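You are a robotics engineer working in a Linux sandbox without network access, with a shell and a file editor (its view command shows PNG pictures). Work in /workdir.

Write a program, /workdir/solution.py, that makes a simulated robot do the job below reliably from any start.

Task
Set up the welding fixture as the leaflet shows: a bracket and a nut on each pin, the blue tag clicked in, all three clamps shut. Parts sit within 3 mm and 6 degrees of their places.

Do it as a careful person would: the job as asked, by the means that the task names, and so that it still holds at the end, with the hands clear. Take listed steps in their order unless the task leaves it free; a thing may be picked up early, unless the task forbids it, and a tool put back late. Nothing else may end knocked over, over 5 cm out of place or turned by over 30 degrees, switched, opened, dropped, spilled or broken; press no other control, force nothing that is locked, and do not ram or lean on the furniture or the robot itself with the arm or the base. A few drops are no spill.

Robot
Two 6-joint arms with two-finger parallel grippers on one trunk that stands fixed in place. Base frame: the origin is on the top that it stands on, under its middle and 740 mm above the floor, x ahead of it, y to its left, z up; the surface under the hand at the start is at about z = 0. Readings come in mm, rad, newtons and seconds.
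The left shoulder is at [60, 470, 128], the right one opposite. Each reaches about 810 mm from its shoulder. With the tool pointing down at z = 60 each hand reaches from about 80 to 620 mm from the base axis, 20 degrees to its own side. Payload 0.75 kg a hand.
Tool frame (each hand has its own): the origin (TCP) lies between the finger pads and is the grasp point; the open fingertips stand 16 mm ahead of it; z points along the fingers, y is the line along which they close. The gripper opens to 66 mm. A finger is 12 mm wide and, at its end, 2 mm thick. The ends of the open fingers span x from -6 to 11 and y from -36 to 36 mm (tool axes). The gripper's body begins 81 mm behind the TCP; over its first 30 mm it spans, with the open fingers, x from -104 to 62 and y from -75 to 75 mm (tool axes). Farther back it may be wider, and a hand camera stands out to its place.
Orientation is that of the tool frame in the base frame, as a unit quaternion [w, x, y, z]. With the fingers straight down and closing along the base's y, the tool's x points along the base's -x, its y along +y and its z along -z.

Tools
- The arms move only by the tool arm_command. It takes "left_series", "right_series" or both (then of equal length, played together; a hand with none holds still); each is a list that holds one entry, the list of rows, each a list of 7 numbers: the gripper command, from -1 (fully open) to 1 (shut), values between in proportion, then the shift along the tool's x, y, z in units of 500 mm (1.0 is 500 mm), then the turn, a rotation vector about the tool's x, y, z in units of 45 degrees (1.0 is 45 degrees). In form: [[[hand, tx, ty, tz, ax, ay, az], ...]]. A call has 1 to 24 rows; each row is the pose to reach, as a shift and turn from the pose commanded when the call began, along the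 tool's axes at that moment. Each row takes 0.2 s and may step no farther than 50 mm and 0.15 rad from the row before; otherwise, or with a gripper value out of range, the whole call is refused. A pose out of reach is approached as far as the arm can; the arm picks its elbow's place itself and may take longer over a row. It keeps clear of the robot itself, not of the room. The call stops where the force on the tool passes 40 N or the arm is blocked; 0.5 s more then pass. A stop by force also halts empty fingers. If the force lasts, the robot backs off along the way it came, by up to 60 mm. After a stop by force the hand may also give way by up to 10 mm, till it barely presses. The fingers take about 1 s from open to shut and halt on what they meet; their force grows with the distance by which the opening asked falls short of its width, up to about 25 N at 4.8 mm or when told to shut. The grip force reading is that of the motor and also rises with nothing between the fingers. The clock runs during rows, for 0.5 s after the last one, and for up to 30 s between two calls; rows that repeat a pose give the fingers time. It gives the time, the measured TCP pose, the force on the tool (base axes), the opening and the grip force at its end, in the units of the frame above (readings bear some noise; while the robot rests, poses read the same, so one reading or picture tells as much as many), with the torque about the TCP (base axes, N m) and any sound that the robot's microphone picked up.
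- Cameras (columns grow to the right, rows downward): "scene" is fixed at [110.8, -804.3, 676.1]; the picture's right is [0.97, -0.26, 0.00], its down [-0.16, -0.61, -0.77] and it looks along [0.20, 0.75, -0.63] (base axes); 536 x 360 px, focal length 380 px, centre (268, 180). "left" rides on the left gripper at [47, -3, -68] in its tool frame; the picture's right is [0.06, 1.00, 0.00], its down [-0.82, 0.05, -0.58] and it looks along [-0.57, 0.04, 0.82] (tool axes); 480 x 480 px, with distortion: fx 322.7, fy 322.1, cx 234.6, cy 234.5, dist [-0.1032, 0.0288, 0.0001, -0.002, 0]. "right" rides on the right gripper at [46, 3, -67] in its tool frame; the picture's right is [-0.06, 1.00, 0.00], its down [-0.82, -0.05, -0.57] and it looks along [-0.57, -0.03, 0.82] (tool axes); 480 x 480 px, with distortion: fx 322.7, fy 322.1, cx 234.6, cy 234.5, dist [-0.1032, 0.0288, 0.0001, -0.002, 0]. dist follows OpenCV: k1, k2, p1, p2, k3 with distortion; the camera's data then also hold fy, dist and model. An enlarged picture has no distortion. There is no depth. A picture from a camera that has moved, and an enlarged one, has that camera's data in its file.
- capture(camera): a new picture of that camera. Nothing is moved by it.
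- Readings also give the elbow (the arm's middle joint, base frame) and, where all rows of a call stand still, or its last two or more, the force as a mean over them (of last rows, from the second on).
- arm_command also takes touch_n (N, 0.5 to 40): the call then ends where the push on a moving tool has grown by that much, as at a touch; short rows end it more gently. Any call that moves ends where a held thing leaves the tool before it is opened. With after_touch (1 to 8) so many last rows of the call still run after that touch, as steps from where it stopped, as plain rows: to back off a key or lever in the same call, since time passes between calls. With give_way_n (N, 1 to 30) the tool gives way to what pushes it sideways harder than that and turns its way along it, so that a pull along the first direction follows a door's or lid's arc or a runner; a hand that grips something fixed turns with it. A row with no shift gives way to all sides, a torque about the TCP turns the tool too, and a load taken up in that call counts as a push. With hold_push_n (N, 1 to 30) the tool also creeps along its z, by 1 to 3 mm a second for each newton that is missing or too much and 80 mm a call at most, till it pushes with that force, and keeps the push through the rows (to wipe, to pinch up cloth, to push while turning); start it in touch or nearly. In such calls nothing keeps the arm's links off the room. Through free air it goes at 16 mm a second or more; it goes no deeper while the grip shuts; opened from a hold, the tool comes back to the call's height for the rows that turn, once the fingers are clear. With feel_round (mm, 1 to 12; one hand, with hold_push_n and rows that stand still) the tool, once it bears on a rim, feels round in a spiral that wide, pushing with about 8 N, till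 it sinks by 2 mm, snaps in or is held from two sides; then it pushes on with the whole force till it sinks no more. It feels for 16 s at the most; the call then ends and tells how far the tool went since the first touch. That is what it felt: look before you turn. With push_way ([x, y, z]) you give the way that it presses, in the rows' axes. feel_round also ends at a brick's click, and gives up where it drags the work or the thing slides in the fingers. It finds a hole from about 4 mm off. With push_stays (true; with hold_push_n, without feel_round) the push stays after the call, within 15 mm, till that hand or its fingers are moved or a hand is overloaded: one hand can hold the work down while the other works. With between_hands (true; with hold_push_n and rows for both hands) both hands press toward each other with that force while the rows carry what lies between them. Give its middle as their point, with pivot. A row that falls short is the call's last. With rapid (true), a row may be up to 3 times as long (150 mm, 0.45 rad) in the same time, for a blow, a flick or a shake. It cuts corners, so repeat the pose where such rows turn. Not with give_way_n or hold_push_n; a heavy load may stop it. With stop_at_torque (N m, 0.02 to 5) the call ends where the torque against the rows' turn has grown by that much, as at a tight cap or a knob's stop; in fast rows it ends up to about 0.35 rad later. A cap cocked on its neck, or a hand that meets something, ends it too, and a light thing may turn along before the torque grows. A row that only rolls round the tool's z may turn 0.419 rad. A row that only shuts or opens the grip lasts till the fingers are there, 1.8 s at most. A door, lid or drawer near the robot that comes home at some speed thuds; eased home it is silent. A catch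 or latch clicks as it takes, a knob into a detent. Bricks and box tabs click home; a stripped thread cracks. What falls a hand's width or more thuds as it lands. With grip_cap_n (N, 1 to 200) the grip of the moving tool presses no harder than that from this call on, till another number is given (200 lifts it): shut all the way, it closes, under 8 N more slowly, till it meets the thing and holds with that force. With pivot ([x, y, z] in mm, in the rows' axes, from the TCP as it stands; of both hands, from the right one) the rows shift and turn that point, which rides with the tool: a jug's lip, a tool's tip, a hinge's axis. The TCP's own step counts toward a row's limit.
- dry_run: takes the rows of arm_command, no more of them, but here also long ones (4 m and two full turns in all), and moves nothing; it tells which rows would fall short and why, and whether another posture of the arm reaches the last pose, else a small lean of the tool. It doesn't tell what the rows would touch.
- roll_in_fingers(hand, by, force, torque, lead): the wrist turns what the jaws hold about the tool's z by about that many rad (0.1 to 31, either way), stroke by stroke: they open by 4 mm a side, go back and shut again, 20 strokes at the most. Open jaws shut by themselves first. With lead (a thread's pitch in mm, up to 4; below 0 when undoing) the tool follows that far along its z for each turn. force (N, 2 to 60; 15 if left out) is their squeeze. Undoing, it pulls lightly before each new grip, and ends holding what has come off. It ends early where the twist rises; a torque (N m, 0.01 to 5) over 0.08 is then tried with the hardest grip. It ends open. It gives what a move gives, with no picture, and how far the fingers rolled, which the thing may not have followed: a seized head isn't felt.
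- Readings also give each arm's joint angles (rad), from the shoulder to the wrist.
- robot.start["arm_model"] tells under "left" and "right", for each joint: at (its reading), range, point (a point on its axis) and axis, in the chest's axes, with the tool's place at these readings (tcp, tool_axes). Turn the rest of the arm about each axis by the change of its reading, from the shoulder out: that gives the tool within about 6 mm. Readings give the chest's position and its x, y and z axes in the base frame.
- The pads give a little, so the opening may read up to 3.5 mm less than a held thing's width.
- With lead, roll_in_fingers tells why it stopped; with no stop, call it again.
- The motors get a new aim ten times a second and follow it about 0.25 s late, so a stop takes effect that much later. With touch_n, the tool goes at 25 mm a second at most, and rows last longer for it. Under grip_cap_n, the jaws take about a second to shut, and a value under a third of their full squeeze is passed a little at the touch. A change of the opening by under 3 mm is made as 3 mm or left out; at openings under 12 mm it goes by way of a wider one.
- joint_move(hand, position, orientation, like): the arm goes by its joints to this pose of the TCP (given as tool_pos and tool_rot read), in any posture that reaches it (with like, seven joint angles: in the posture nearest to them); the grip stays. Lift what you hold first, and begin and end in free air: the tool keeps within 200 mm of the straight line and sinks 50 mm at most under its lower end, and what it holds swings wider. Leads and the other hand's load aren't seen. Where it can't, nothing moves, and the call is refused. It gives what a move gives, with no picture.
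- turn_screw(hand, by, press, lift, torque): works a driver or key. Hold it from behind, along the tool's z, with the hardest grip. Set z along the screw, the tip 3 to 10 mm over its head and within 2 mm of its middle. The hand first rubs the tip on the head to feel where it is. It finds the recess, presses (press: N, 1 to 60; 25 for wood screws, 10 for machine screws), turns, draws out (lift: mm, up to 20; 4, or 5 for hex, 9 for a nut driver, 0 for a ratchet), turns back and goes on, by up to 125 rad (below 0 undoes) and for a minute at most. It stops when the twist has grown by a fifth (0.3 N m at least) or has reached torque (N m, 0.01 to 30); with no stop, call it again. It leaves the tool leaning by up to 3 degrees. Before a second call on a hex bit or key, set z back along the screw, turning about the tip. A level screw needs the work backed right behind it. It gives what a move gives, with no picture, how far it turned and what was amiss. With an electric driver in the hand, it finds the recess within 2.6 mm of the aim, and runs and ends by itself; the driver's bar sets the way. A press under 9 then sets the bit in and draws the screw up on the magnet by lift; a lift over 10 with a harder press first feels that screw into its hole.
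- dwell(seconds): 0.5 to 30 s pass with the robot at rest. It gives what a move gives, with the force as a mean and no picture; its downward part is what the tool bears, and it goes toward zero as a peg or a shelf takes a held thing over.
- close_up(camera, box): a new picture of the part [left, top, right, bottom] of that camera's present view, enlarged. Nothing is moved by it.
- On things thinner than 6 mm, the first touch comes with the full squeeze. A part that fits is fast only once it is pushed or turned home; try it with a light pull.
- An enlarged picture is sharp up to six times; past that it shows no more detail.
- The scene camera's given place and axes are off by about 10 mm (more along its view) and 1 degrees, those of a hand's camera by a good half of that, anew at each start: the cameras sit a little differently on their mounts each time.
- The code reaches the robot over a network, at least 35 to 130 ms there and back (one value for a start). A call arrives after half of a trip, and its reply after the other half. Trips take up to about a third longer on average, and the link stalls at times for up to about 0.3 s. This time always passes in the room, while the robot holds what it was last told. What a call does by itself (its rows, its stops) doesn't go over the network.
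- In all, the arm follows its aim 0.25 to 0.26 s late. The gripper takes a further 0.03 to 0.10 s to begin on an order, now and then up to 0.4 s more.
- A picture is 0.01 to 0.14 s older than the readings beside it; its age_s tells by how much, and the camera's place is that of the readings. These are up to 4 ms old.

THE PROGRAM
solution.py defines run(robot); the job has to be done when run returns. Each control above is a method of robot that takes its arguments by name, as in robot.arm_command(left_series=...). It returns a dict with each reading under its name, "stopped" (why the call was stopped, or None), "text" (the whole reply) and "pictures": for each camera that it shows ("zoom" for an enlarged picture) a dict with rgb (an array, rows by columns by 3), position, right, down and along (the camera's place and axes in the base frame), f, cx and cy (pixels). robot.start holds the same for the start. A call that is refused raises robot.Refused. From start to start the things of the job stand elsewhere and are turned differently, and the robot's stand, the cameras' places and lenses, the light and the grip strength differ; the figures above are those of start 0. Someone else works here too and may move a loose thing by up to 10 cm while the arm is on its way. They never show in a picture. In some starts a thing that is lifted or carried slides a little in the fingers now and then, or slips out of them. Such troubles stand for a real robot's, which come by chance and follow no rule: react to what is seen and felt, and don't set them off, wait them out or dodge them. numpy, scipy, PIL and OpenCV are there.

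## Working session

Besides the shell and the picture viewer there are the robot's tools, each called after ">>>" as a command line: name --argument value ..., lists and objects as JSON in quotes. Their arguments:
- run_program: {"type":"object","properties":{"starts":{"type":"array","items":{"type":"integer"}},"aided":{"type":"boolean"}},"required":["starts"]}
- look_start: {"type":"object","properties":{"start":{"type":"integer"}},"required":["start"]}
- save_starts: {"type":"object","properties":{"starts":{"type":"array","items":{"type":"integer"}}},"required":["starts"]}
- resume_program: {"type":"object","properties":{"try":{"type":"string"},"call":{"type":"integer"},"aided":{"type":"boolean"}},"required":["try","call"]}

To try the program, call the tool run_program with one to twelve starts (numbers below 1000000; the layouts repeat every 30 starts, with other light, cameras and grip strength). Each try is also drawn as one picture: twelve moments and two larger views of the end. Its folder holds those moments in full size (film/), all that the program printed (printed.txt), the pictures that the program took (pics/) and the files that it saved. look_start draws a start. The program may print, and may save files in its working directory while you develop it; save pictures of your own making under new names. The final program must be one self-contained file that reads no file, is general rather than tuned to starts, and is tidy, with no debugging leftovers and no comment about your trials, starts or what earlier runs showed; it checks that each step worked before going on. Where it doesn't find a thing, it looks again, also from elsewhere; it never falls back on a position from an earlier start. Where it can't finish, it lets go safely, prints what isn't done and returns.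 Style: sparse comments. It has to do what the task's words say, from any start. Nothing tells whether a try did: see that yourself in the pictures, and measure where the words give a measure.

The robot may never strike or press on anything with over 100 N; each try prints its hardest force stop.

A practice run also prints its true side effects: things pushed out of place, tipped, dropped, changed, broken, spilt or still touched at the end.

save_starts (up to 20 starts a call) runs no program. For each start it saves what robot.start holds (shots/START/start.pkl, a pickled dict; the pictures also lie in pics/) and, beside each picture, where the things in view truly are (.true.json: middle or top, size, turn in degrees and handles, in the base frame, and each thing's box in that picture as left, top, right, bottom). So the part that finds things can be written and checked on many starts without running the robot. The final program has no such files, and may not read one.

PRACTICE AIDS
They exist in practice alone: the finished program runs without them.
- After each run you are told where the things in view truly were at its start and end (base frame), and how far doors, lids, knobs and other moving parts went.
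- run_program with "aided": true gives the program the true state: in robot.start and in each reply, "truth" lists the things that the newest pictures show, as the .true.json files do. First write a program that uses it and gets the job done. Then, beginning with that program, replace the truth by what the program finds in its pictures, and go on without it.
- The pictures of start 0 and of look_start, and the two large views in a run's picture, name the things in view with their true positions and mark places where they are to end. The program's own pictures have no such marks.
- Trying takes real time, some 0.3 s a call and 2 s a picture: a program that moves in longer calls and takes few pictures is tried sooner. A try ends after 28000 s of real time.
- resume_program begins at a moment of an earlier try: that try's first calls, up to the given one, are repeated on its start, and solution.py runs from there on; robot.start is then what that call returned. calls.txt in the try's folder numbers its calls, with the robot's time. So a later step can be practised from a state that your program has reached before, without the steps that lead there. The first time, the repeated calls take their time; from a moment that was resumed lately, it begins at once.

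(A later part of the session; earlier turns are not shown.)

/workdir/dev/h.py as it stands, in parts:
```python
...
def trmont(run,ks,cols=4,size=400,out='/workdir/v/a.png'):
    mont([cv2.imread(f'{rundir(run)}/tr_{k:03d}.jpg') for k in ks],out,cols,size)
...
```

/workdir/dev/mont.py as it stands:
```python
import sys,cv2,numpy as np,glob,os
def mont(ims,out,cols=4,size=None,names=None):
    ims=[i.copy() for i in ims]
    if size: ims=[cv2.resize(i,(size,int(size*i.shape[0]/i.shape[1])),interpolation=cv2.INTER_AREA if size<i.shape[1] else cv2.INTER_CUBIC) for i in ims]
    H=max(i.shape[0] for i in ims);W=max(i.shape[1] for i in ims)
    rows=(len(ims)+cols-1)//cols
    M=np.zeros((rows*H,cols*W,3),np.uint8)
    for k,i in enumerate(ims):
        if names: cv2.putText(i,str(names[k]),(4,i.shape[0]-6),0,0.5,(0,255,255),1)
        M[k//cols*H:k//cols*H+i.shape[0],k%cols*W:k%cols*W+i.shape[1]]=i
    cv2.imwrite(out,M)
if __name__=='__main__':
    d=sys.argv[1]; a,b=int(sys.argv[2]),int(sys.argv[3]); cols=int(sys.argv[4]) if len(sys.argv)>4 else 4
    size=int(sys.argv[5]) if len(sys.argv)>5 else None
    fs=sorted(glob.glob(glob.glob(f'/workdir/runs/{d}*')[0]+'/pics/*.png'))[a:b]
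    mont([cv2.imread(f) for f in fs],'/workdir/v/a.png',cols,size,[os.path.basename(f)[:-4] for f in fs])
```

```bash
cd /workdir/src; wc -l *.py; cat h_job.py
```

```text
   131 a_geometry.py
   305 b_shapes.py
   329 c_vision.py
   210 d_arm.py
   200 e_cell.py
   172 f_search.py
   128 g_plan.py
   579 h_job.py
  2054 total
# ---------------------------------------------------------------- the job

class Place:
    """Where a part belongs, how deep it goes in there, and the rim or the other place's part that centres it."""

    def __init__(self, name, pose, depth, on=None, rim=None):
        self.kind, self.nominal, self.depth, self.on = KINDS[name], pose, depth, on
        self.rim = rim and Shape([np.r_[rim, np.array(rim) - UP]], [rim], step=1)
        self.part = None

    @property
    def pose(self):
        pose = self.nominal.copy()
        if self.on and self.on.part:
            pose[:2, 3] = self.on.part.pose[:2, 3]
        return pose


class Load:
    """A part in the fingers, and its seat in the tool's frame."""

    def __init__(self, part, grasp, seat):
        self.part, self.width, self.firm, self.seat = part, grasp.width, grasp.firm, seat

    def grasps(self, depth):
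        return [Grasp(shift(z=drop) @ inv(self.seat), self.width, 0.0, self.firm, drop)
                for drop in (0, 2, 4, 7, 10, 14) if drop <= max(2, depth / 2)]


def fixture_places():
    tag = Place("tag", shift(*TAG_PLACE, TOP - 9), 9, rim=ring(12.8, 9).tolist())
    electrodes = [Place("electrode", shift(0, y, TOP - 10), 10, rim=ring(15.8, 10).tolist()) for y in STATIONS]
    pins = [Place("pin", under.nominal, 30, under) for under in electrodes]
    blocks = [Place("block", shift(SLOT_X, y, TOP - 10) @ rz(math.pi / 2), 10, rim=frame(-40.2, 40.2, -12.6, 12.6, 10))
              for y in STATIONS]
    brackets = [Place("bracket", pin.nominal @ shift(z=30) @ rz(math.pi), 23, pin) for pin in pins]
    nuts = [Place("nut", pin.nominal @ shift(z=33), 20, pin) for pin in pins]
    return [tag] + electrodes + pins + blocks + brackets + nuts


class Job(Bench):
    def __init__(self, robot):
        super().__init__(robot)
        self.places = fixture_places()
        self.surveyed, self.errand, self.shunned = False, None, set()
        self.clicked, self.presses, self.reviewed = False, 0, False

    def spare(self, name):
        return [part for part in self.parts(name) if all(place.part is not part for place in self.places)]

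    def stopovers(self, part):
        """Places where a part can wait for another hand or grasp; one that has fallen over may be laid down again."""
        kind, name = part.kind, part.kind.name
        turns = [0] if kind.shape.radius < 30 else [math.pi / 2, -math.pi / 2][:1 + (name == "bracket")]
        rests = [rz(turn) for turn in turns if name != "pin"]
        rests += [rz(turn * math.pi / 3) @ kind.rests[-1] for turn in range(6 // len(kind.flips)) if part.lying]
        spots = [(-52, y, TOP) for y in range(-125, 126, 25)] + [(-135, y, 0) for y in range(-150, 151, 50)]
        found = [place for place in self.places if name == "pin" and place.kind is kind and not place.part]
        for spot, rest in itertools.product(spots, rests):
            pose = shift(*spot) @ shift(*-apply(rest, kind.shape.centre)[:2]) @ rest
            points = apply(pose, kind.cloud)
            if (all(thing.gap(points) > (4 if thing in self.loose and spot[2] else 12)
                    for thing in self.things(part, self.plate))
                    and (abs(points[:, 1]).max() < 175 and norm(points[:, :2] - TAG_PLACE).min() > 12 if spot[2]
                         else self.plate.gap(points) > 12)):
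                found.append(Place(name, pose, 0))
        return found

    def site(self, part, at, spare, thorough=False):
        return Site(self.things(part), at.pose, at.depth, spare, part.kind, thorough)

    def relays(self, part, end):
        """For each stopover from which the part can go on to the end: the cost of that, the place and its site."""
        found = []
        for stop in self.stopovers(part):
            cost, onward = best_transfer(self.arms, part.kind.grasps, [end, self.site(part, stop, 10)])
            if onward:
                found.append((cost + RELAY_COST, stop, self.site(part, stop, 6)))
        return sorted(found, key=lambda entry: entry[0])

    def plan(self, part, place):
        """Berths of the part's next move toward its place, and the place where that move ends."""
        end, kind = self.site(part, place, 6), part.kind
        relays = functools.cache(lambda: self.relays(part, end))
        other = kind.across if part.lying else kind.awkward
        for choice, spare in ((kind.grasps, 10), (kind.grasps, 5), (other, 9), (other, 4)):
            awkward, choice = choice is other, [grasp for grasp in choice if grasp not in self.shunned]
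            start, goal = self.site(part, part, spare, awkward), place
            cost, berths = (math.inf, None) if awkward else best_transfer(self.arms, choice, [start, end])
            if cost > RELAY_COST + 0.3 and best_transfer(self.arms, choice, [start])[1]:
                for onward, stop, site in relays():
                    first, found = best_transfer(self.arms, choice, [start, site], cost - onward)
                    if found:
                        cost, berths, goal = first + onward, found, stop
            if berths:
                return *berths, goal
        raise Failed(f"no hand can bring the {kind.name} to its place")

    def approach(self, berth):
        arm = berth.arm
        self.travel(arm, arm.solve(berth.tool(berth.length), slack=0.12))
        arm.berth = berth

    def sight(self, arm, part, reach):
        """Measures where a resting part is, from close by or else from elsewhere; returns the view that showed it."""
        for side in (None, math.pi / 2, -math.pi / 2):
            if side is None:
                view = arm.look(part.corners, reach + 5)
            else:
                self.back_out(arm)
                top = np.r_[apply(part.pose, part.shape.centre)[:2], part.corners[:, 2].max()]
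                view, reach = self.view_of(top, 200, side, [part]), max(reach, 5)
            if view:
                others = self.things(part)
                fit = view.locate(part, others, reach)
                self.trace("take", view, part, fit)  #D
                if fit.share < 0.75 and part.kind.across and not part.depth:
                    centre = apply(part.pose, part.shape.centre)
                    other = view.recognise(part.kind, centre, part.corners[:, 2].min(), others, 10)
                    self.trace("other", view, part, other)  #D
                    if other.share > max(0.65, fit.share + 0.15):
                        part.pose = other.pose
                        raise Failed(f"the {part.kind.name} lies another way")
                if view.shows(part.kind, fit, others):
                    part.move(fit.pose)
                    return view
                if part.depth:
                    fit = view.leaning(part, others)
                    self.trace("lean", view, part, fit)  #D
                    if fit.count > 40 and view.shows(part.kind, fit, others, 0.7):
                        part.pose = fit.pose
                        return view
                if fit.count > 40 and part.corners[:, 2].min() < 3 and not part.stock:
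                    break
        raise Lost(part)

    def back_out(self, arm):
        berth, arm.berth = arm.berth, None
        if berth:
            berth.leave()

    def take(self, part, berth):
        arm, kind = berth.arm, part.kind
        arm.opening = berth.opening
        part.pose = berth.pose
        self.approach(berth)
        holder = next((holder for holder in self.parts("holder") if part in holder.stock), None)
        above = min(part.corners[:, 2].max() - apply(berth.tool(), (3, 0, 16))[2] + 6, 25)
        for thing, reach in ((holder, 10), (part, 3 if holder else 10), (part, 3))[not holder:]:
            self.sight(arm, thing, reach)
            berth.pose = part.pose
            if not arm.berth:
                self.approach(berth)
            if thing is part:
                arm.learn(0.7)
            if thing is part and norm(berth.reached) > above + 10:
                arm.slide(berth.tool(max(above, berth.bend)), berth.tool(above))
        self.shunned.add(berth.grasp)
        if not arm.land(berth.tool(min(7, above)), berth.tool(), 1.5):
            raise Failed(f"the fingers did not get round the {kind.name}")
        off = to_vector(inv(arm.tool) @ berth.tool())
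        arm.grip(0)
        print("  grip", kind.name, off * (1, 1, 1, 57, 57, 57), arm.width)  #D
        if not berth.grasp.width - (4.5 if berth.grasp.firm else 10) < arm.width < berth.grasp.width + 4:
            raise Failed(f"the {kind.name} is not in the fingers")
        arm.load = Load(part, berth.grasp, from_vector(off * (1, 0, 1, 0, 1, 0)) @ inv(berth.grasp.pose))
        self.shunned.clear()
        if holder:
            holder.stock.remove(part)
        berth.leave()

    def see_load(self, arm, guide=None):
        """Measures how the part sits in the fingers, and where the part is that it goes into."""
        load, others = arm.load, self.things()
        part, kind = load.part, load.part.kind
        part.pose = arm.tool @ load.seat
        view = arm.look(np.r_[part.corners, guide.corners] if guide else part.corners, 6)
        seats, pad = [load.seat], np.array([3, 0, 9])
        if not load.firm:
            seats.append(shift(*pad) @ rx(-math.atan(load.seat[2, 1] / load.seat[1, 1])) @ shift(*-pad) @ load.seat)
        best = Fit(part.pose)
        for (reach, turn), seat in itertools.product(((2, 0), (6, 0.15), (14, 0.4)), seats):
            if best.share < 0.8:
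                axes = shift(*apply(inv(seat), pad)) @ rotation(inv(seat)) @ rx(math.pi / 2)
                spread = (reach, reach, 1.5, 0.01 if load.firm else 0.1, kind.play, 0.04 + turn)
                fit = view.measure(kind.shape, view.tool @ seat, others, spread, reach, turn, axes)
                best = fit if fit.share > best.share + 0.04 else best
        self.trace("load", view, part, best)  #D
        if best.share < 0.5:
            raise Failed(f"the {kind.name} is not seen in the fingers")
        part.pose, load.seat = best.pose, inv(view.tool) @ best.pose
        if guide:
            fit = view.measure(guide.shape, guide.pose, self.things(guide) + [part], (2, 2, 0.1, 1e-4, 1e-4, 1e-4), 2.5)
            self.trace("under", view, guide, fit)  #D
            if fit.count > 22 and fit.share > 0.65:
                guide.pose = fit.pose

    def reseat(self, berth, site):
        """Makes up for the way the part now sits in the fingers."""
        trial = copy.copy(berth)
        for trial.grasp in berth.arm.load.grasps(site.depth):
            if site.clear(trial, -2) < math.inf:
                berth.grasp, berth.length = trial.grasp, trial.length
                return
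        raise Failed(f"the {site.kind.name} has slid too far in the fingers")

    def put(self, berth, place):
        """Brings the held part over the place, finds the way in, sets it down and lets go."""
        arm, part, depth = berth.arm, berth.arm.load.part, place.depth
        guide = Thing(place.rim, place.pose) if place.rim else place.on and place.on.part
        site = Site(self.things(part), berth.pose, depth, 6, part.kind)
        self.approach(berth)
        self.see_load(arm, guide)
        planned = berth.tool(berth.length)
        self.reseat(berth, site)
        if norm(to_vector(inv(planned) @ berth.tool(berth.length))[3:]) > 0.12:
            self.approach(berth)
        arm.learn(0.7)
        for turn in range(5):
            berth.centre_on(guide)
            over = depth - berth.grasp.drop + 7
            arm.land(berth.tool(over + 5), berth.tool(over), 2.8)
            if depth:
                seat = arm.load.seat
                self.see_load(arm, guide)
                # A part that hung on the rim has tipped toward the side where there is room.
                tipped = (part.pose - arm.tool @ seat)[:2, 2]
                if turn and place.rim and norm(tipped) > 0.025:
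                    place.nominal = guide.pose = shift(*tipped / norm(tipped)) @ guide.pose
                self.reseat(berth, site)
            berth.centre_on(guide)
            print("  over", berth.reached)  #D
            if norm(arm.tool[:3, 3] - arm.tool_at(arm.aim)[:3, 3]) < 5:
                arm.learn(0.5)
            self.trace("over", berth)  #D
            if self.enter(berth, depth - berth.grasp.drop, 0.6 + 0.3 * turn) if depth else self.lower(berth, (0, 0)):
                break
        else:
            raise Failed(f"the {part.kind.name} does not go in")
        part.pose, part.depth, arm.load = berth.pose, depth, None
        arm.grip(berth.opening)
        berth.leave()
        arm.grip(berth.opening + 14)
        proud = self.sight(arm, part, 3 if depth else 8).proud(Thing(part.shape, berth.pose), self.things(part))
        print("  proud", proud)  #D
        if depth and (apart(part.pose, berth.pose) > 2.8 or proud > 6 or part.pose[2, 2] < 0.996):
            raise Failed(f"the {part.kind.name} is not in its place")
        if guide:
            part.pose[:2, 3] = guide.pose[:2, 3]

    def lower(self, berth, aside):
        """Sets down a part that has found its way in; tells whether it got all the way down."""
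        for push in (3, 7, 11, 15):
            before = berth.reached[2]
            berth.arm.slide(berth.tool(-push, aside), step=3.5)
            print("  down", berth.reached, berth.arm.force)  #D
            if berth.reached[2] < (1.5 if push == 3 else 2.3):
                return True
            if push > 3 and before - berth.reached[2] < 1.5:
                break
        return False

    def enter(self, berth, depth, spread):
        """Taps round the opening, each time where it most likely is; tells whether the part went in and down."""
        arm, holes = berth.arm, self.chance.normal(size=(300, 2)) * spread
        odds, aim, trim = np.ones(len(holes)), np.zeros(2), np.zeros(2)

        def sinks(by):
            arm.slide(berth.tool(depth - by, aim + trim), step=3.5)
            if berth.reached[2] > depth + 1.5 or depth - by / 2 < berth.reached[2] < depth - 1.5:
                for more in (4, 8, 12):
                    before = berth.reached[2]
                    arm.slide(berth.tool(depth - by - more, aim + trim), step=3.5)
                    if berth.reached[2] < depth - by * 0.6 or before - berth.reached[2] < 2.5:
                        break
            print("  press", by, aim + trim, berth.reached - (0, 0, depth), arm.force)  #D
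            miss = aim - berth.reached[:2]
            trim[:] += miss * np.interp(norm(miss), (0.7, 1.8), (0.5, 0.9))
            return berth.reached[2] < depth - by * 0.6

        for attempt in range(4):
            if attempt:
                arm.slide(berth.tool(depth + 7, aim + trim), hold=1)
            if sinks(5) and (depth < 15 or sinks(12)):
                return self.lower(berth, aim + trim)
            odds *= np.where(norm(holes - berth.reached[:2]) < 0.6, 0.2, 1)
            aim = holes[((norm(holes[:, None] - holes) < 0.9) @ odds).argmax()]
        return False

    def click_in(self, tag):
        """Presses on the tag's top with the shut fingertips until it snaps."""
        button = KINDS["button"]
        site = Site(self.things(tag), tag.pose, 1, 0, button)
        _, berths = best_transfer(self.arms, button.grasps, [site])
        if not berths:
            raise Failed("no hand can press the tag")
        berth, arm = berths[0], berths[0].arm
        self.presses += 1
        arm.heard.clear()
        self.approach(berth)
        arm.grip(0)
        arm.learn()
        arm.slide(berth.tool(6))
        arm.learn()
        for push in range(4, 50, 3):
            stop = arm.follow(arm.line([berth.tool(-push)], 3))
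            print("  press", push, arm.tool[:3, 3] - berth.tool()[:3, 3], arm.force, arm.heard)  #D
            if stop or arm.heard or arm.force[2] > 34:
                break
        self.clicked = bool(arm.heard)
        berth.leave()

    def carry_on(self, arm, place):
        """Berth and place for a part that is still held after some trouble."""
        load, end = arm.load, self.site(arm.load.part, place, 6)
        self.see_load(arm)
        goals = [(0.0, place, end)] if load.firm and self.setbacks < 2 else []
        for _, goal, site in goals + self.relays(load.part, end):
            for grasp in load.grasps(goal.depth):
                berth = site.berth(arm, grasp)
                if berth:
                    return berth, goal
        raise Failed(f"there is no place to set the {load.part.kind.name} down")

    def fill(self, kind):
        """Moves a part of the kind to an empty place, or to a stopover on the way there."""
        empty = [place for place in self.places if place.kind is kind and not place.part]
        holding = next((arm for arm in self.arms if arm.load), None)
        if self.errand is None or self.errand[0] not in self.loose:
            pairs = zip(sorted(self.spare(kind.name), key=lambda part: part.pose[1, 3]), empty)
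            self.errand = max(pairs, key=lambda pair: apart(pair[0].pose, pair[1].pose))
        part, place = self.errand
        if holding:
            put, goal = self.carry_on(holding, place)
        else:
            pick, put, goal = self.plan(part, place)
            print("move", kind.name, pick.arm.side, goal is place, round(pick.cost + put.cost, 2), round(math.degrees(math.acos(-pick.grasp.pose[2, 2]))))  #D
            self.take(part, pick)
        put.arm.heard.clear()
        self.put(put, goal)
        self.setbacks = 0
        if goal is place:
            place.part, self.errand = part, None
            self.clicked |= kind.name == "tag" and any("snap" in sound for sound in put.arm.heard)

    def plan_swing(self, lever, start):
        """The arm, its pose for each angle of the lever, and the berths before and after."""
        pivot, others, options = shift(*lever.pose[:3, 3]), self.things(lever), []
        angles = np.linspace(start, math.pi / 2 + 0.15, 8)
        for arm, radius, roll, first, last, yaw in itertools.product(
                self.arms, (62, 52), ROLLS, (0, 0.2, -0.2, 0.35), (0, 0.1, 0.2, 0.3, 0.4), (0, math.pi)):
            def grasp(angle, radius=radius, roll=roll, first=first, last=last, yaw=yaw):
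                pitch = np.interp(angle, (0, math.pi / 2), (first, last))
                return Grasp(shift(radius) @ rx(roll) @ ry(angle - pitch) @ pointing_down(yaw) @ shift(-3, 0, -5),
                             18 + 10 * abs(roll))

            path = [arm.solve(pivot @ ry(-angle) @ grasp(angle).pose) for angle in angles]
            if all(q is not None for q in path) and abs(np.diff(path, axis=0)).max() < 0.6:
                cost = 3 * roll ** 2 + first ** 2 + last ** 2 + max(map(reach_cost, path)) + (62 - radius) / 100
                # A nearly straight elbow that has to bend reads its own friction as a great force.
                elbow = np.array(path)[:, 2]
                cost += 8 * np.maximum(0, np.diff(elbow) + 0.004) @ np.maximum(0, 1.25 - elbow[1:])
                options.append((cost, arm, grasp, path))
        best = (math.inf,)
        for cost, arm, grasp, path in sorted(options, key=lambda option: option[0]):
            if cost < best[0]:
                room = min(arm.gaps(q, grasp(angle).width, others + [Thing(LEVER_ARM, pivot @ ry(-angle))]).min()
                           for q, angle in zip(path, angles))
                ends = [(pivot @ ry(-angle), grasp(angle)) for angle in (start, math.pi / 2) if room > 1]
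                berths = [Site(others + [Thing(LEVER, pose)], pose, 0, 12).berth(arm, hold) for pose, hold in ends]
                if berths and all(berths):
                    cost += max(0, 1 - room / 8) ** 2 + sum(berth.cost for berth in berths) / 4
                    best = min(best, (cost, grasp, *berths), key=lambda option: option[0])
        if len(best) == 1:
            raise Failed("no hand reaches a clamp")
        return best[1:]

    def lever_angle(self, lever, view):
        """The angle at which the view shows the lever's red handle, if it shows it."""
        pivot, others = shift(*lever.pose[:3, 3]), self.things(lever)
        angles = np.radians(np.arange(-10, 101, 2))
        shares = np.array([view.filled(KINDS["handle"], pivot @ ry(-angle), others) for angle in angles])
        print("  lever", np.degrees(angles[shares > shares.max() - 0.05].mean()), shares.max())  #D
        return angles[shares > shares.max() - 0.05].mean() if shares.max() > 0.6 else None

    def see_lever(self, lever):
        pivot = shift(*lever.pose[:3, 3])
        for side in (math.pi / 2, -math.pi / 2, None):
            view = self.view_of(apply(pivot, (20, 0, 50)), 220, side, [lever])
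            angle = view and self.lever_angle(lever, view)
            if angle is not None:
                self.trace("lever", view, lever, Fit(pivot @ ry(-angle)))  #D
                lever.pose = pivot @ ry(-(math.pi / 2 if angle > 1.48 else angle if angle > 0.08 else 0))
                return
        raise Failed("a clamp's handle is not seen")

    def swing(self, arm, pivot, grasp):
        """Swings the gripped handle upright and pushes on until it clicks; returns the angle that it reached."""
        def reached():
            return math.atan2(*apply(inv(pivot) @ arm.tool, (3, 0, 5))[[2, 0]])

        def tool(angle):
            upright = min(angle, math.pi / 2)
            return shift(60 * (upright - angle)) @ pivot @ ry(-upright) @ grasp(upright).pose

        aim, stops = reached(), 0
        arm.heard.clear()
        while aim < 2 and stops < 6 and not (arm.heard and aim > 1.2):
            step = 0.17 if aim < 1.15 else 0.06
            stop = arm.follow(arm.line([tool(aim + step / 2), tool(aim + step)], 8))
            aim += step
            print("  swing", round(np.degrees(aim)), round(np.degrees(reached()), 1), arm.force, arm.width, arm.heard, stop and stop[:50])  #D
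            if stop:
                aim, stops = reached(), stops + (3 if aim > 1.2 else 1)
        return reached()

    def shut(self, lever):
        """Takes the clamp's handle and swings it shut."""
        pivot, start = shift(*lever.pose[:3, 3]), math.atan2(lever.pose[2, 0], lever.pose[0, 0])
        grasp, before, after = self.plan_swing(lever, start)
        arm = before.arm
        print("shut", arm.side, before.grasp.pose[:3, 2], before.cost, after.cost)  #D
        arm.opening = before.opening
        self.approach(before)
        arm.learn(0.7)
        arm.slide(before.tool(max(20, before.bend)))
        arm.learn(0.7)
        if not arm.land(before.tool(7), before.tool(), 2):
            raise Failed("the fingers did not get round a clamp's handle")
        arm.grip(0)
        print("  grip", arm.width)  #D
        if not 13 < arm.width < 25:
            raise Failed("a clamp's handle is not in the fingers")
        self.trace("over", before)  #D
        angle = self.swing(arm, pivot, grasp)
        if angle < 1.3:
            after = Berth(arm, pivot @ ry(-angle), grasp(angle), 12, UP, -arm.tool[:3, 2])
            after.length = 30
        arm.berth, lever.pose = after, after.pose @ ry(0.1)
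        arm.follow(arm.line([after.tool()], 4))
        arm.grip(after.opening)
        after.leave()
        self.see_lever(lever)

    def review(self):
        """A last look over the fixture, and a closer one at any clamp that seems to have come open."""
        self.reviewed = True
        view = self.view_of(np.array([45, 0, 50]), 330)
        for lever in self.levers if view else ():
            angle = self.lever_angle(lever, view)
            self.trace("lever", view, lever, Fit(lever.pose))  #D
            if angle is not None and angle < 1.2:
                self.see_lever(lever)

    def set_down(self, arm):
        """Lowers whatever the fingers hold onto a free spot until it touches, and lets go."""
        if not arm.load:
            return
        part = arm.load.part
        part.pose, things = arm.tool @ arm.load.seat, self.things()
        spots = [np.array([x, y, 0]) for x in range(-200, 241, 40) for y in range(-400, 401, 40)]
        down = pointing_down(heading(arm.root) + math.pi / 2 * arm.sign)
        for spot in sorted(spots, key=lambda spot: norm(spot - part.pose[:3, 3])):
            if gaps(things, np.r_[ring(part.shape.radius, 10, *spot[:2], 12), [spot]], 10).min() > 5:
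                goals = [shift(*spot[:2], z) @ down for z in (90, 17)]
                path = [arm.solve(goal) for goal in goals]
                if all(q is not None and arm.gaps(q, WIDEST, things)[1:].min() > 10 for q in path):
                    self.travel(arm, path[0])
                    arm.follow(arm.line(goals[1:], 4), touch_n=12)
                    part.pose, arm.load = arm.tool @ arm.load.seat, None
                    arm.grip(arm.width + 12)
                    arm.slide(goals[0])
                    self.forget(part)
                    return

    def free_hand(self, arm):
        """Notes whether the load is gone, lets go of anything else and draws back."""
        arm.settle()
        if arm.load and arm.width < max(1, arm.load.width - 10):
            part, arm.load.part.pose, arm.load = arm.load.part, arm.tool @ arm.load.seat, None
            self.forget(part)
        if arm.berth and not arm.load:
            arm.grip(max(arm.berth.opening, arm.width + 6))
        self.back_out(arm)

    def recover(self, trouble):
        """Gets the hand free after a step has failed, and takes note of what has gone astray."""
        self.setbacks += 1
        if isinstance(trouble, Lost):
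            self.mirages.append(trouble.part)
            self.forget(trouble.part)
        if self.active:
            self.free_hand(self.active)
            if self.setbacks > 3:
                self.set_down(self.active)

    def look_in_place(self):
        """Looks whether a part that got away above its place has fallen in there."""
        for place in self.places:
            part = Thing(place.kind.shape, place.pose, place.kind)
            if (not place.part and part.kind in self.missing() and norm((part.pose[:3, 3] - self.last_seen)[:2]) < 45
                    and self.view_of(part.pose[:3, 3] + 35 * UP, 180)):
                view = self.active.look(part.corners, 12)
                fit = view.leaning(part, self.things())
                self.trace("lean", view, part, fit)  #D
                if fit.count > 40 and view.shows(part.kind, fit, self.things(), 0.7):
                    part.pose, part.depth, self.errand = fit.pose, place.depth, (part, place)
                    self.loose.append(part)

    def undone(self):
        """What is left to do, in the leaflet's order."""
        steps = [(f"{place.kind.name} into its place", functools.partial(self.fill, place.kind))
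                 for place in self.places if not place.part]
        tag = self.places[0].part
        if tag and not self.clicked and self.presses < 3:
            steps.insert(0, ("tag clicked in", functools.partial(self.click_in, tag)))
        return steps + [("clamp shut", functools.partial(self.shut, lever))
                        for lever in self.levers if lever.pose[2, 0] < 0.999]

    def next_step(self):
        if not self.undone():
            self.review()
        elif not self.surveyed:
            self.find_fixture()
            views = self.survey()
            self.surveyed, self.setbacks = True, 0
            self.trace("step")  #D
            self.search(views=views)
        elif self.missing():
            if self.last_seen is not None:
                self.look_in_place()
            self.search(self.last_seen)
        elif self.slots:
            self.stock(self.parts("holder")[0])
        else:
            self.undone()[0][1]()

    def work(self):
        trouble = None
        for _ in range(150):
            try:
                if trouble:
                    self.recover(trouble)
                trouble = None
                self.trace("step")  #D
                if self.reviewed and not self.undone():
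                    return
                self.next_step()
            except Failed as error:
                print("trouble:", error)
                trouble = error
                if self.setbacks > 7:
                    raise

    def withdraw(self):
        """Sets down what is still held and takes the hand out of the way."""
        arm = self.active
        for step in (self.free_hand, self.set_down, self.park) if arm else ():
            try:
                step(arm)
            except (Failed, arm.robot.Refused) as error:
                print("trouble:", error)

    def trace(self, *args): pass  #D


def run(robot):
    cv2.setNumThreads(1)
    job = Job(robot)
    try:
        job.work()
    except (Failed, robot.Refused) as error:
        print("Giving up:", error)
        job.withdraw()
    left = collections.Counter(what for what, _ in job.undone())
    if left:
        print("Not done: " + ", ".join(f"{count} x {what}" for what, count in left.items()))
    else:
        print("The fixture is set up.")
```

```bash
cd /workdir; ls runs/057_start122 | grep -v '^ck_' | grep -v '^tr_' ; cd dev; python3 -c "
from h import *
trmont('057_start122',[143,144,145,146,147,148],3,520)
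"; ls /workdir/runs/057_start122/tr_14*
```

```text
calls.txt
film
film.png
log.pkl
pics
printed.txt
solution.py
trace.txt
/workdir/runs/057_start122/tr_140.jpg
/workdir/runs/057_start122/tr_140.pkl
/workdir/runs/057_start122/tr_141.jpg
/workdir/runs/057_start122/tr_141.pkl
/workdir/runs/057_start122/tr_142.jpg
/workdir/runs/057_start122/tr_142.pkl
/workdir/runs/057_start122/tr_143.jpg
/workdir/runs/057_start122/tr_143.pkl
/workdir/runs/057_start122/tr_144.jpg
/workdir/runs/057_start122/tr_144.pkl
/workdir/runs/057_start122/tr_145.jpg
/workdir/runs/057_start122/tr_145.pkl
/workdir/runs/057_start122/tr_146.jpg
/workdir/runs/057_start122/tr_146.pkl
/workdir/runs/057_start122/tr_147.jpg
/workdir/runs/057_start122/tr_147.pkl[ WARN:0@0.311] global loadsave.cpp:275 findDecoder imread_('/workdir/runs/057_start122/tr_148.jpg'): can't open/read file: check file path/integrity
Traceback (most recent call last):
  File "<string>", line 3, in <module>
    trmont('057_start122',[143,144,145,146,147,148],3,520)
    ~~~~~~^^^^^^^^^^^^^^^^^^^^^^^^^^^^^^^^^^^^^^^^^^^^^^^^
  File "/workdir/dev/h.py", line 118, in trmont
    mont([cv2.imread(f'{rundir(run)}/tr_{k:03d}.jpg') for k in ks],out,cols,size)
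    ~~~~^^^^^^^^^^^^^^^^^^^^^^^^^^^^^^^^^^^^^^^^^^^^^^^^^^^^^^^^^^^^^^^^^^^^^^^^^
  File "/workdir/dev/mont.py", line 3, in mont
    ims=[i.copy() for i in ims]
         ^^^^^^
AttributeError: 'NoneType' object has no attribute 'copy'
```

```bash
cd /workdir/src; cat c_vision.py
```

```text
# ---------------------------------------------------------------- seeing

def camera_pose(picture):
    u, _, v = np.linalg.svd(np.array([picture["right"], picture["down"], picture["along"]]).T)
    pose = shift(*picture["position"])
    pose[:3, :3] = u @ v
    return pose


class Fit:
    """An edge fit: the pose, its information, how many edge points were in sight and the share that matched."""

    def __init__(self, pose, information=None, count=0, share=0.0):
        self.pose, self.information, self.count, self.share = pose, information, count, share


class View:
    """An undistorted picture of a hand's camera."""

    def __init__(self, picture, arm):
        self.arm, self.q, self.tool = arm, arm.q, arm.tool
        self.camera = self.tool @ arm.mount
        self.eye = self.camera[:3, 3]
        self.width = max(arm.width, arm.load.width + 2 if arm.load else 0)
        self.fingers = [Thing(shape, self.tool @ shift(y=side * self.width / 2)) for side, shape in FINGERS.items()]
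        self.focal = np.array([picture["f"], picture.get("fy", picture["f"])])
        self.middle = np.array([picture["cx"], picture["cy"]])
        self.size = np.array(picture["rgb"].shape[1::-1])
        lens = np.r_[np.c_[np.diag(self.focal), self.middle], [[0, 0, 1]]]
        maps = cv2.initUndistortRectifyMap(lens, np.array(picture.get("dist", np.zeros(5)), float), None, lens,
                                           tuple(self.size), cv2.CV_32FC1)
        self.rgb = cv2.remap(picture["rgb"], *maps, cv2.INTER_CUBIC, borderMode=cv2.BORDER_REPLICATE)

    def blurred(self, sigma):
        return cv2.GaussianBlur(self.rgb.astype(np.float32), (0, 0), sigma)

    def project(self, pose, points):
        local = apply(inv(self.camera) @ pose, points)
        return local[..., :2] / np.maximum(local[..., 2:], 1) * self.focal + self.middle

    def on_level(self, pixels, z):
        flat = (np.asarray(pixels) - self.middle) / self.focal
        rays = np.c_[flat, np.ones(len(flat))] @ self.camera[:3, :3].T
        return self.eye + rays * ((z - self.eye[2]) / np.minimum(rays[:, 2], -0.05))[:, None]

    def in_sight(self, points, others):
        pixels = self.project(np.eye(4), points)
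        seen = ((pixels > 4) & (pixels < self.size - 5)).all(1)
        for other in self.fingers + list(others):
            seen[seen] = ~other.hides(points[seen], self.eye, 0.7)
        return seen

    def edges(self, shape, pose, others):
        points, tangents = shape.edges(apply(inv(pose), self.eye))
        world = apply(pose, points)
        lifted = world + 1.2 * (self.eye - world) / norm(self.eye - world)[:, None]
        seen = self.in_sight(lifted, others) & ~Thing(shape, pose).hides(world, self.eye, -0.25)
        return points[seen], tangents[seen]

    def normals(self, pose, points, tangents):
        pixels = self.project(pose, points)
        along = self.project(pose, points + 0.1 * tangents) - pixels
        return pixels, along[:, ::-1] * (-1, 1) / (norm(along)[:, None] + 1e-9)

    def scale(self, shape, pose):
        """Pixels per mm at the thing."""
        return self.focal[0] / norm(apply(pose, shape.centre) - self.eye)

    def scan(self, shape, pose, others, reach, turn=0.0, axes=np.eye(4)):
        """Best match of the edges on a grid of turns about z and shifts across it, in a frame fixed to the shape."""
        points, tangents = self.edges(shape, pose, others)
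        if len(points) < 8:
            return pose
        points, tangents = (column[::len(column) // 160 + 1] for column in (points, tangents))
        scale = self.scale(shape, pose)
        step = max(1 / scale, reach / 16, 0.3)
        image = self.blurred(step * scale)
        gradient = [cv2.Sobel(image, -1, dx, 1 - dx) * step * scale / 8 for dx in (1, 0)]
        steps = np.arange(-round(reach / step), round(reach / step) + 1) * step
        shifts = np.array(list(itertools.product(steps, steps))) @ axes[:3, :2].T
        turns = min(12, math.ceil(turn * shape.radius / step / 2))
        best = (-1, pose)
        for angle in np.linspace(-turn, turn, 2 * turns + 1) if turns else [0]:
            turned = pose @ axes @ rz(angle) @ inv(axes)
            normals = self.normals(turned, points, tangents)[1].astype(np.float32)
            pixels = self.project(turned, points + shifts[:, None]).astype(np.float32)
            across = norm(sum(cv2.remap(g, pixels, None, cv2.INTER_LINEAR) * normals[:, i, None]
                              for i, g in enumerate(gradient)))
            scores = (across / (across + 8)).mean(1) * (1 - 0.1 * (norm(shifts) / reach) ** 2)
            scores *= 1 - 0.1 * (angle / (turn or 1)) ** 2
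            if scores.max() > best[0]:
                best = (scores.max(), turned @ shift(*shifts[scores.argmax()]))
        return best[1]

    def fit(self, shape, pose, others, spread, reach=2.0, start=None, axes=np.eye(4)):
        """Draws the shape's edges onto the picture's; spread tells how far it may shift and turn in the axes."""
        prior, lever = pose, np.kron(np.eye(2), axes[:3, :3].T)
        lever[:3, 3:] = axes[:3, :3].T @ np.cross(axes[:3, 3], np.eye(3))
        stiffness = lever.T @ np.diag(1 / np.array(spread, float) ** 2) @ lever
        image, scale = self.blurred(0.7), self.scale(shape, pose)
        tolerance = max(0.8, shape.slack * scale)
        pose = pose if start is None else start
        for span in np.geomspace(max(4, reach * scale), 2 * tolerance, 6):
            points, tangents = self.edges(shape, pose, others)
            if len(points) < 8:
                return Fit(pose)
            pixels, normals = self.normals(pose, points, tangents)
            offsets, found = nearest_edges(image, pixels, normals, span)
            targets = pixels + normals * offsets[:, None]
            doubt = tolerance ** 2 * max(1, len(points) / 30)
            for _ in range(3):
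                relative = inv(self.camera) @ pose
                local = apply(relative, points)
                misses = ((self.project(pose, points) - targets) * normals).sum(1)
                pull = normals * self.focal / local[:, 2:]
                pull = np.c_[pull, -(pull * local[:, :2]).sum(1) / local[:, 2]] @ relative[:3, :3]
                slopes = np.c_[pull, np.cross(points, pull)]
                weights = found / (1 + (3 * misses / span) ** 2)
                information = slopes.T @ (slopes * weights[:, None])
                error = slopes.T @ (weights * misses) + doubt * stiffness @ to_vector(inv(prior) @ pose)
                pose = pose @ from_vector(-np.linalg.solve(information + doubt * stiffness, error))
        return Fit(pose, information, len(points), float((found & (abs(misses) < tolerance)).mean()))

    def measure(self, shape, pose, others, spread, reach, turn=0.0, axes=np.eye(4)):
        """Scans, then fits; from near and from farther, since a strong edge may draw a faint one off."""
        start = self.scan(shape, pose, others, reach, turn, axes)
        fits = [self.fit(shape, pose, others, spread, span, start, axes) for span in (0.7, 2)]
        return max(fits, key=lambda fit: fit.share)

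    def colours(self):
        """Masks of what is not the table's teal, by the colour names of the parts."""
        r, g, b = cv2.split(self.blurred(1.0))
        teal = (g - r) / (g + r + 12)
        table = (teal > 0.1) & (teal < 0.45) & (b < 1.45 * g) & (g > 30)
        level, light = (np.median(teal[table]), np.median(g[table])) if table.sum() > 2000 else (0.25, 80)
        plain = teal < 0.45 * level
        return {"any": plain, "white": plain & (g > light) & (r < 1.5 * b),
                "blue": (b > 1.45 * g + 4) & (b > 1.8 * r),
                "copper": (r > 1.7 * b + 6) & (r > 1.25 * g) & (g > 1.15 * b) | (r > 220) & (r > 1.3 * b),
                "red": (r > 2.3 * g) & (r > 2 * b) & (r > 50) & (g < 1.3 * b), "glare": r > 215}

    def open_table(self, others):
        """Mask of the pixels whose sight reaches the table past the fingers and the given things."""
        u, v = np.meshgrid(np.arange(0, self.size[0], 4) + 1.5, np.arange(0, self.size[1], 4) + 1.5)
        points = self.on_level(np.c_[u.ravel(), v.ravel()], 1)
        seen = norm(points - self.eye) < 2.2 * self.eye[2]
        for other in self.fingers + list(others):
            seen[seen] = ~other.hides(points[seen], self.eye, 2.0 if other in self.fingers else 3.0)
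        return cv2.resize(seen.reshape(u.shape).astype(np.uint8), tuple(self.size), interpolation=cv2.INTER_NEAREST) > 0

    def outline(self, shape, pose, size, corner=0.0, zoom=1.0):
        mask = np.zeros((size, size), np.uint8)
        for piece in shape.pieces:
            pixels = np.clip((self.project(pose, piece) - corner) * zoom, -2000, 2000)
            cv2.fillConvexPoly(mask, cv2.convexHull(np.round(pixels * 8).astype(np.int32)), 1, shift=3)
        return mask

    def evidence(self, kind, seen):
        """For each pixel, how well it suits the inside and the surroundings of a thing of this kind."""
        own, other = self.colours[kind.colour], self.colours["any"]
        inside = np.select([own, other], [1, 0.3], -1)
        outside = 1 - 2 * (own if kind.colour in ("blue", "copper") else other)
        return np.float32(inside * seen), np.float32(outside * seen)

    def detect(self, kinds, others, fallen):
        """Score, kind and pose of each thing that stands on the table or, if things may have fallen, lies there."""
        seen, found = self.open_table(others), []
        scale, claimed = self.focal[0] / self.eye[2], np.zeros(seen.shape, np.uint8)
        for colour in ("blue", "copper", "any"):
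            group = [kind for kind in kinds if kind.colour.replace("white", "any") == colour]
            for _ in range(8 if group else 0):
                size = max(3, round(0.5 * scale * min(kind.width for kind in group)))
                dense = cv2.blur(np.float32(self.colours[colour] & seen & (claimed == 0)), (size, size))
                if dense.max() < 0.7:
                    break
                blobs = cv2.connectedComponents(np.uint8(dense > dense.max() - 0.1))[1]
                blob = blobs == blobs.flat[dense.argmax()]
                pixels = np.argwhere(blob)[:, ::-1]
                seed = pixels[norm(pixels - pixels.mean(0)).argmin()]
                score, kind, pose = max((self.explain(kind, rest, seed, seen) for kind in group
                                         for rest in (kind.rests if fallen else kind.rests[:1])), key=lambda entry: entry[0])
                if score > 0.3:
                    found.append((score, kind, pose))
                    blob = self.outline(kind.shape, pose, len(seen))
                    cv2.circle(blob, seed.tolist(), size, 1, -1)
                claimed |= cv2.dilate(np.uint8(blob), np.ones((size + 2, size + 2)))
        return found

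    def explain(self, kind, rest, pixel, seen):
        """The best match of a kind, lying in the given way, with the blob at the pixel."""
        evidence, centre = self.evidence(kind, seen), apply(rest, kind.shape.centre)
        upright = rest[2, 2] > 0.9
        period = kind.period if upright else 2 * math.pi
        at = self.on_level([pixel], centre[2])[0]
        pose = shift(*at - centre) @ rest
        for turns, slack in ((np.arange(0, period + 0.01, 0.2), 0.7 * kind.shape.radius),
                             (np.linspace(-0.15, 0.15, 7) if period else [0], 6)):
            at = apply(pose, kind.shape.centre)
            score, pose = self.match(kind.shape, [shift(*at) @ rz(a) @ shift(*-at) @ pose for a in turns], evidence, slack)
        body = self.outline(kind.shape, pose, len(seen))
        rim = 2 * math.ceil(7 * self.focal[0] / norm(self.eye - at)) + 1
        share = seen[cv2.dilate(body, np.ones((rim, rim))) > 0].sum() / max(cv2.dilate(body, np.ones((rim, rim))).sum(), 1)
        return score / (0.4 + 0.6 * share) - 0.02 * (not upright), kind, pose

    def match(self, shape, poses, evidence, slack):
        """The pose, shifted by up to slack, whose outline is filled with the colour and has none around it."""
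        centre = apply(poses[0], shape.centre)
        middle = self.project(np.eye(4), centre)
        scale = self.focal[0] / max(apply(inv(self.camera), centre)[2], 40)
        zoom = min(1.0, 36 / (shape.radius * scale))
        half, slide, rim = (math.ceil(length * scale * zoom) for length in (1.35 * shape.radius + 8, slack, 7))
        cut = np.c_[np.eye(2) * zoom, half + slide - middle * zoom]
        images = [cv2.warpAffine(image, cut, (2 * (half + slide) + 1,) * 2) for image in evidence]
        best = (-9, poses[0])
        for pose in poses:
            body = self.outline(shape, pose, 2 * half + 1, middle - half / zoom, zoom)
            around = cv2.dilate(body, cv2.getStructuringElement(cv2.MORPH_ELLIPSE, (2 * rim + 1,) * 2)) - body
            scores = sum(cv2.matchTemplate(image, np.float32(mask), cv2.TM_CCORR) / max(int(mask.sum()), 1)
                         for image, mask in zip(images, (body, around))) / 2
            _, score, _, place = cv2.minMaxLoc(scores)
            if score > best[0]:
                pixel = middle + (np.array(place) - slide) / zoom
                best = (score, shift(*self.on_level([pixel], centre[2])[0] - centre) @ pose)
        return best

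    def locate(self, thing, others, reach, turn=0.12):
        """Fits a thing that rests near its pose."""
        shape, axes = thing.shape, shift(*thing.shape.centre) @ rotation(thing.pose).T
        turn *= bool(thing.kind.period) or thing.lying
        return self.measure(shape, thing.pose, others, (5, 5, 1, 0.003, 0.003, turn + 1e-4), reach, turn, axes)

    def recognise(self, kind, point, level, others, reach):
        """The best fit of a part that rests on the level near the point, whichever way it lies and is turned."""
        fits = []
        for rest in kind.rests:
            period = kind.period if rest[2, 2] > 0.9 else 2 * math.pi / len(kind.flips)
            for turn in np.arange(0, period + 0.01, 0.8):
                pose = shift(*point[:2], level) @ rz(turn) @ shift(*-apply(rest, kind.shape.centre)[:2]) @ rest
                pose = self.locate(Thing(kind.shape, pose, kind), others, reach, 0.4).pose
                pose = shift(z=level - apply(pose, kind.cloud)[:, 2].min()) @ pose
                fits.append(self.locate(Thing(kind.shape, pose, kind), others, 6))
        return max([Fit(pose)] + [fit for fit in fits if fit.count > 55], key=lambda fit: fit.share)

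    def leaning(self, thing, others):
        """The best fit of a part that is at its pose or has come to rest askew there."""
        shape, axes = thing.shape, shift(*thing.shape.centre) @ rotation(thing.pose).T
        centre, angle = apply(thing.pose, shape.centre), min(0.3, 8 / shape.radius)
        tilts = [np.eye(4)] + [shift(z=4) @ rz(turn) @ rx(angle) @ rz(-turn) for turn in np.arange(8) * math.pi / 4]
        return max((self.measure(shape, shift(*centre) @ tilt @ shift(*-centre) @ thing.pose, others,
                                 (3, 3, 2, 0.1, 0.1, 0.03), 7, axes=axes) for tilt in tilts), key=lambda fit: fit.share)

    def proud(self, thing, others):
        """How far a thing's highest corner stands above where it would be if the thing rested at its pose."""
        shape, axes = thing.shape, shift(*thing.shape.centre) @ rotation(thing.pose).T
        fits = [self.fit(shape, thing.pose, others, (2, 2, 3, 0.07, 0.07, 0.03), reach, axes=axes) for reach in (1, 2.5, 5)]
        return apply(max(fits, key=lambda fit: fit.share).pose - thing.pose, shape.box)[:, 2].max()

    def filled(self, kind, pose, others):
        """The share of a thing's surface in sight that has its colour."""
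        points = apply(pose, kind.shape.centre + 0.85 * (kind.cloud - kind.shape.centre))
        lifted = points + 4 * (self.eye - points) / norm(self.eye - points)[:, None]
        u, v = np.round(self.project(np.eye(4), points[self.in_sight(lifted, others)])).astype(int).T
        own = self.colours[kind.colour.replace("white", "any")] | self.colours["glare"] & (kind.colour != "blue")
        return own[v, u].sum() / max(len(u), 5)

    def shows(self, kind, fit, others, share=0.5):
        """Whether a fit has that share of its edges, and enough of the right colour."""
        return fit.count > 20 and fit.share > share and fit.share + self.filled(kind, fit.pose, others) > share + 0.7


def nearest_edges(image, pixels, normals, reach):
    """Offset along each normal to the strongest near edge, and whether there is one."""
    steps = np.arange(-reach - 1, reach + 1.01, 0.5)
    across = pixels[:, None] + steps[:, None] * normals[:, None]
    along = (normals[:, ::-1] * (-1, 1))[:, None]
    profiles = sum(cv2.remap(image, (across + k * along).astype(np.float32), None, cv2.INTER_LINEAR,
                             borderMode=cv2.BORDER_REPLICATE) for k in (-1, 0, 1)) / 3
    slopes = norm(np.gradient(profiles, steps, axis=1)) / math.sqrt(3)
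    before, here, after = slopes[:, :-2], slopes[:, 1:-1], slopes[:, 2:]
    peaks = np.where((here >= before) & (here > after), here, 0)
    best = np.arange(len(pixels)), np.argmax(peaks * np.exp(-(steps[1:-1] / reach) ** 2), axis=1)
    bend = np.minimum(before[best] - 2 * here[best] + after[best], -1e-6)
    offsets = steps[1:-1][best[1]] + np.clip(0.25 * (before[best] - after[best]) / bend, -0.5, 0.5)
    return offsets, peaks[best] > 1.5 + 0.006 * profiles.mean((1, 2))


def find_plate(views):
    """Rough pose of the plate: a rectangle that is not table, with three red handles behind it."""
    cell = 4
    grid = np.stack(np.meshgrid(np.arange(-100, 750, cell), np.arange(-450, 450, cell), indexing="ij"), -1)
    solid, handles = np.zeros((2, *grid.shape[:2]), np.float32)
    for view in views:
        colours, seen = view.colours, view.open_table([])
        for image, z, total in ((colours["any"] * 2 - 1, TOP, solid), (colours["red"], PIVOT_Z, handles)):
            pixels = view.project(shift(z=z), np.dstack([grid, np.zeros(grid.shape[:2])])).astype(np.float32)
            total += cv2.remap((image * seen).astype(np.float32), pixels, None, cv2.INTER_LINEAR)
    solid, handles = np.clip(solid, -1, 1), cv2.dilate(np.clip(handles, 0, 1), np.ones((5, 5)))
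    window = np.stack(np.meshgrid(*[np.arange(-65, 66) * cell] * 2, indexing="ij"), -1)
    found = []
    for yaw in np.radians(np.arange(-40, 41, 2)):
        x, y = np.moveaxis(window @ rz(yaw)[:2, :2], -1, 0)
        out = np.maximum(abs(x - 35) - 120, abs(y) - 160)
        body = np.select([out < -30, out < 0, (out < 25) & (x < 150)], [0.4, 1, -1])
        grips = (abs(x - PIVOT_X - 50) < 28) & (abs((y + 50) % 100 - 50) < 8) & (abs(y) < 120)
        scores = sum(cv2.filter2D(image, -1, (weight * mask / abs(mask).sum()).astype(np.float32), borderType=0)
                     for image, mask, weight in ((solid, body, 1), (handles, grips, 0.3)))
        found.append((scores.max(), yaw, *grid.reshape(-1, 2)[scores.argmax()]))
    _, yaw, x, y = max(found)
    return shift(x, y) @ rz(yaw)


def find_leaflet(views, others):
    """Pose of the leaflet's wedge behind the plate: light inside its outline and not beyond it."""
    slope = np.array([191, 0, 263]) / 325
    up, across = np.arange(10, 200, 20), np.arange(-200, 201, 20)
    borders = [np.array([a * slope + (0, side * (210 + out), 2) for a in up for side in (-1, 1)]
                        + [(0, y, 2) - out * slope * (1, 1, out < 0) for y in across]) for out in (-5, 5)]
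    shifts = np.array(list(itertools.product(np.arange(170, 320, 4), np.arange(-180, 181, 5), [0])))
    lights = [cv2.blur(np.float32((view.colours["white"] * 2 - 1) * view.open_table(others)), (5, 5)) for view in views]
    found = []
    for yaw in np.radians(np.arange(-21, 21.1, 1.5)):
        scores = 0
        for (view, light), (border, sign) in itertools.product(zip(views, lights), zip(borders, (1, -1))):
            pixels = [view.project(np.eye(4), apply(rz(yaw), border * (1, 1, z)) + shifts[:, None]) for z in (1, 0)]
            scores += sign * np.minimum(*(cv2.remap(light, np.float32(p), None, cv2.INTER_LINEAR) for p in pixels)).sum(1)
        found.append((scores.max(), yaw, *shifts[scores.argmax()]))
    _, yaw, x, y, _ = max(found)
    return shift(x, y) @ rz(yaw)
```

```bash
cd /workdir/dev; python3 -c "
from h import *
trmont('057_start122',[142,143,144,145,146,147],3,520)
"
```

```text
(no output)
```

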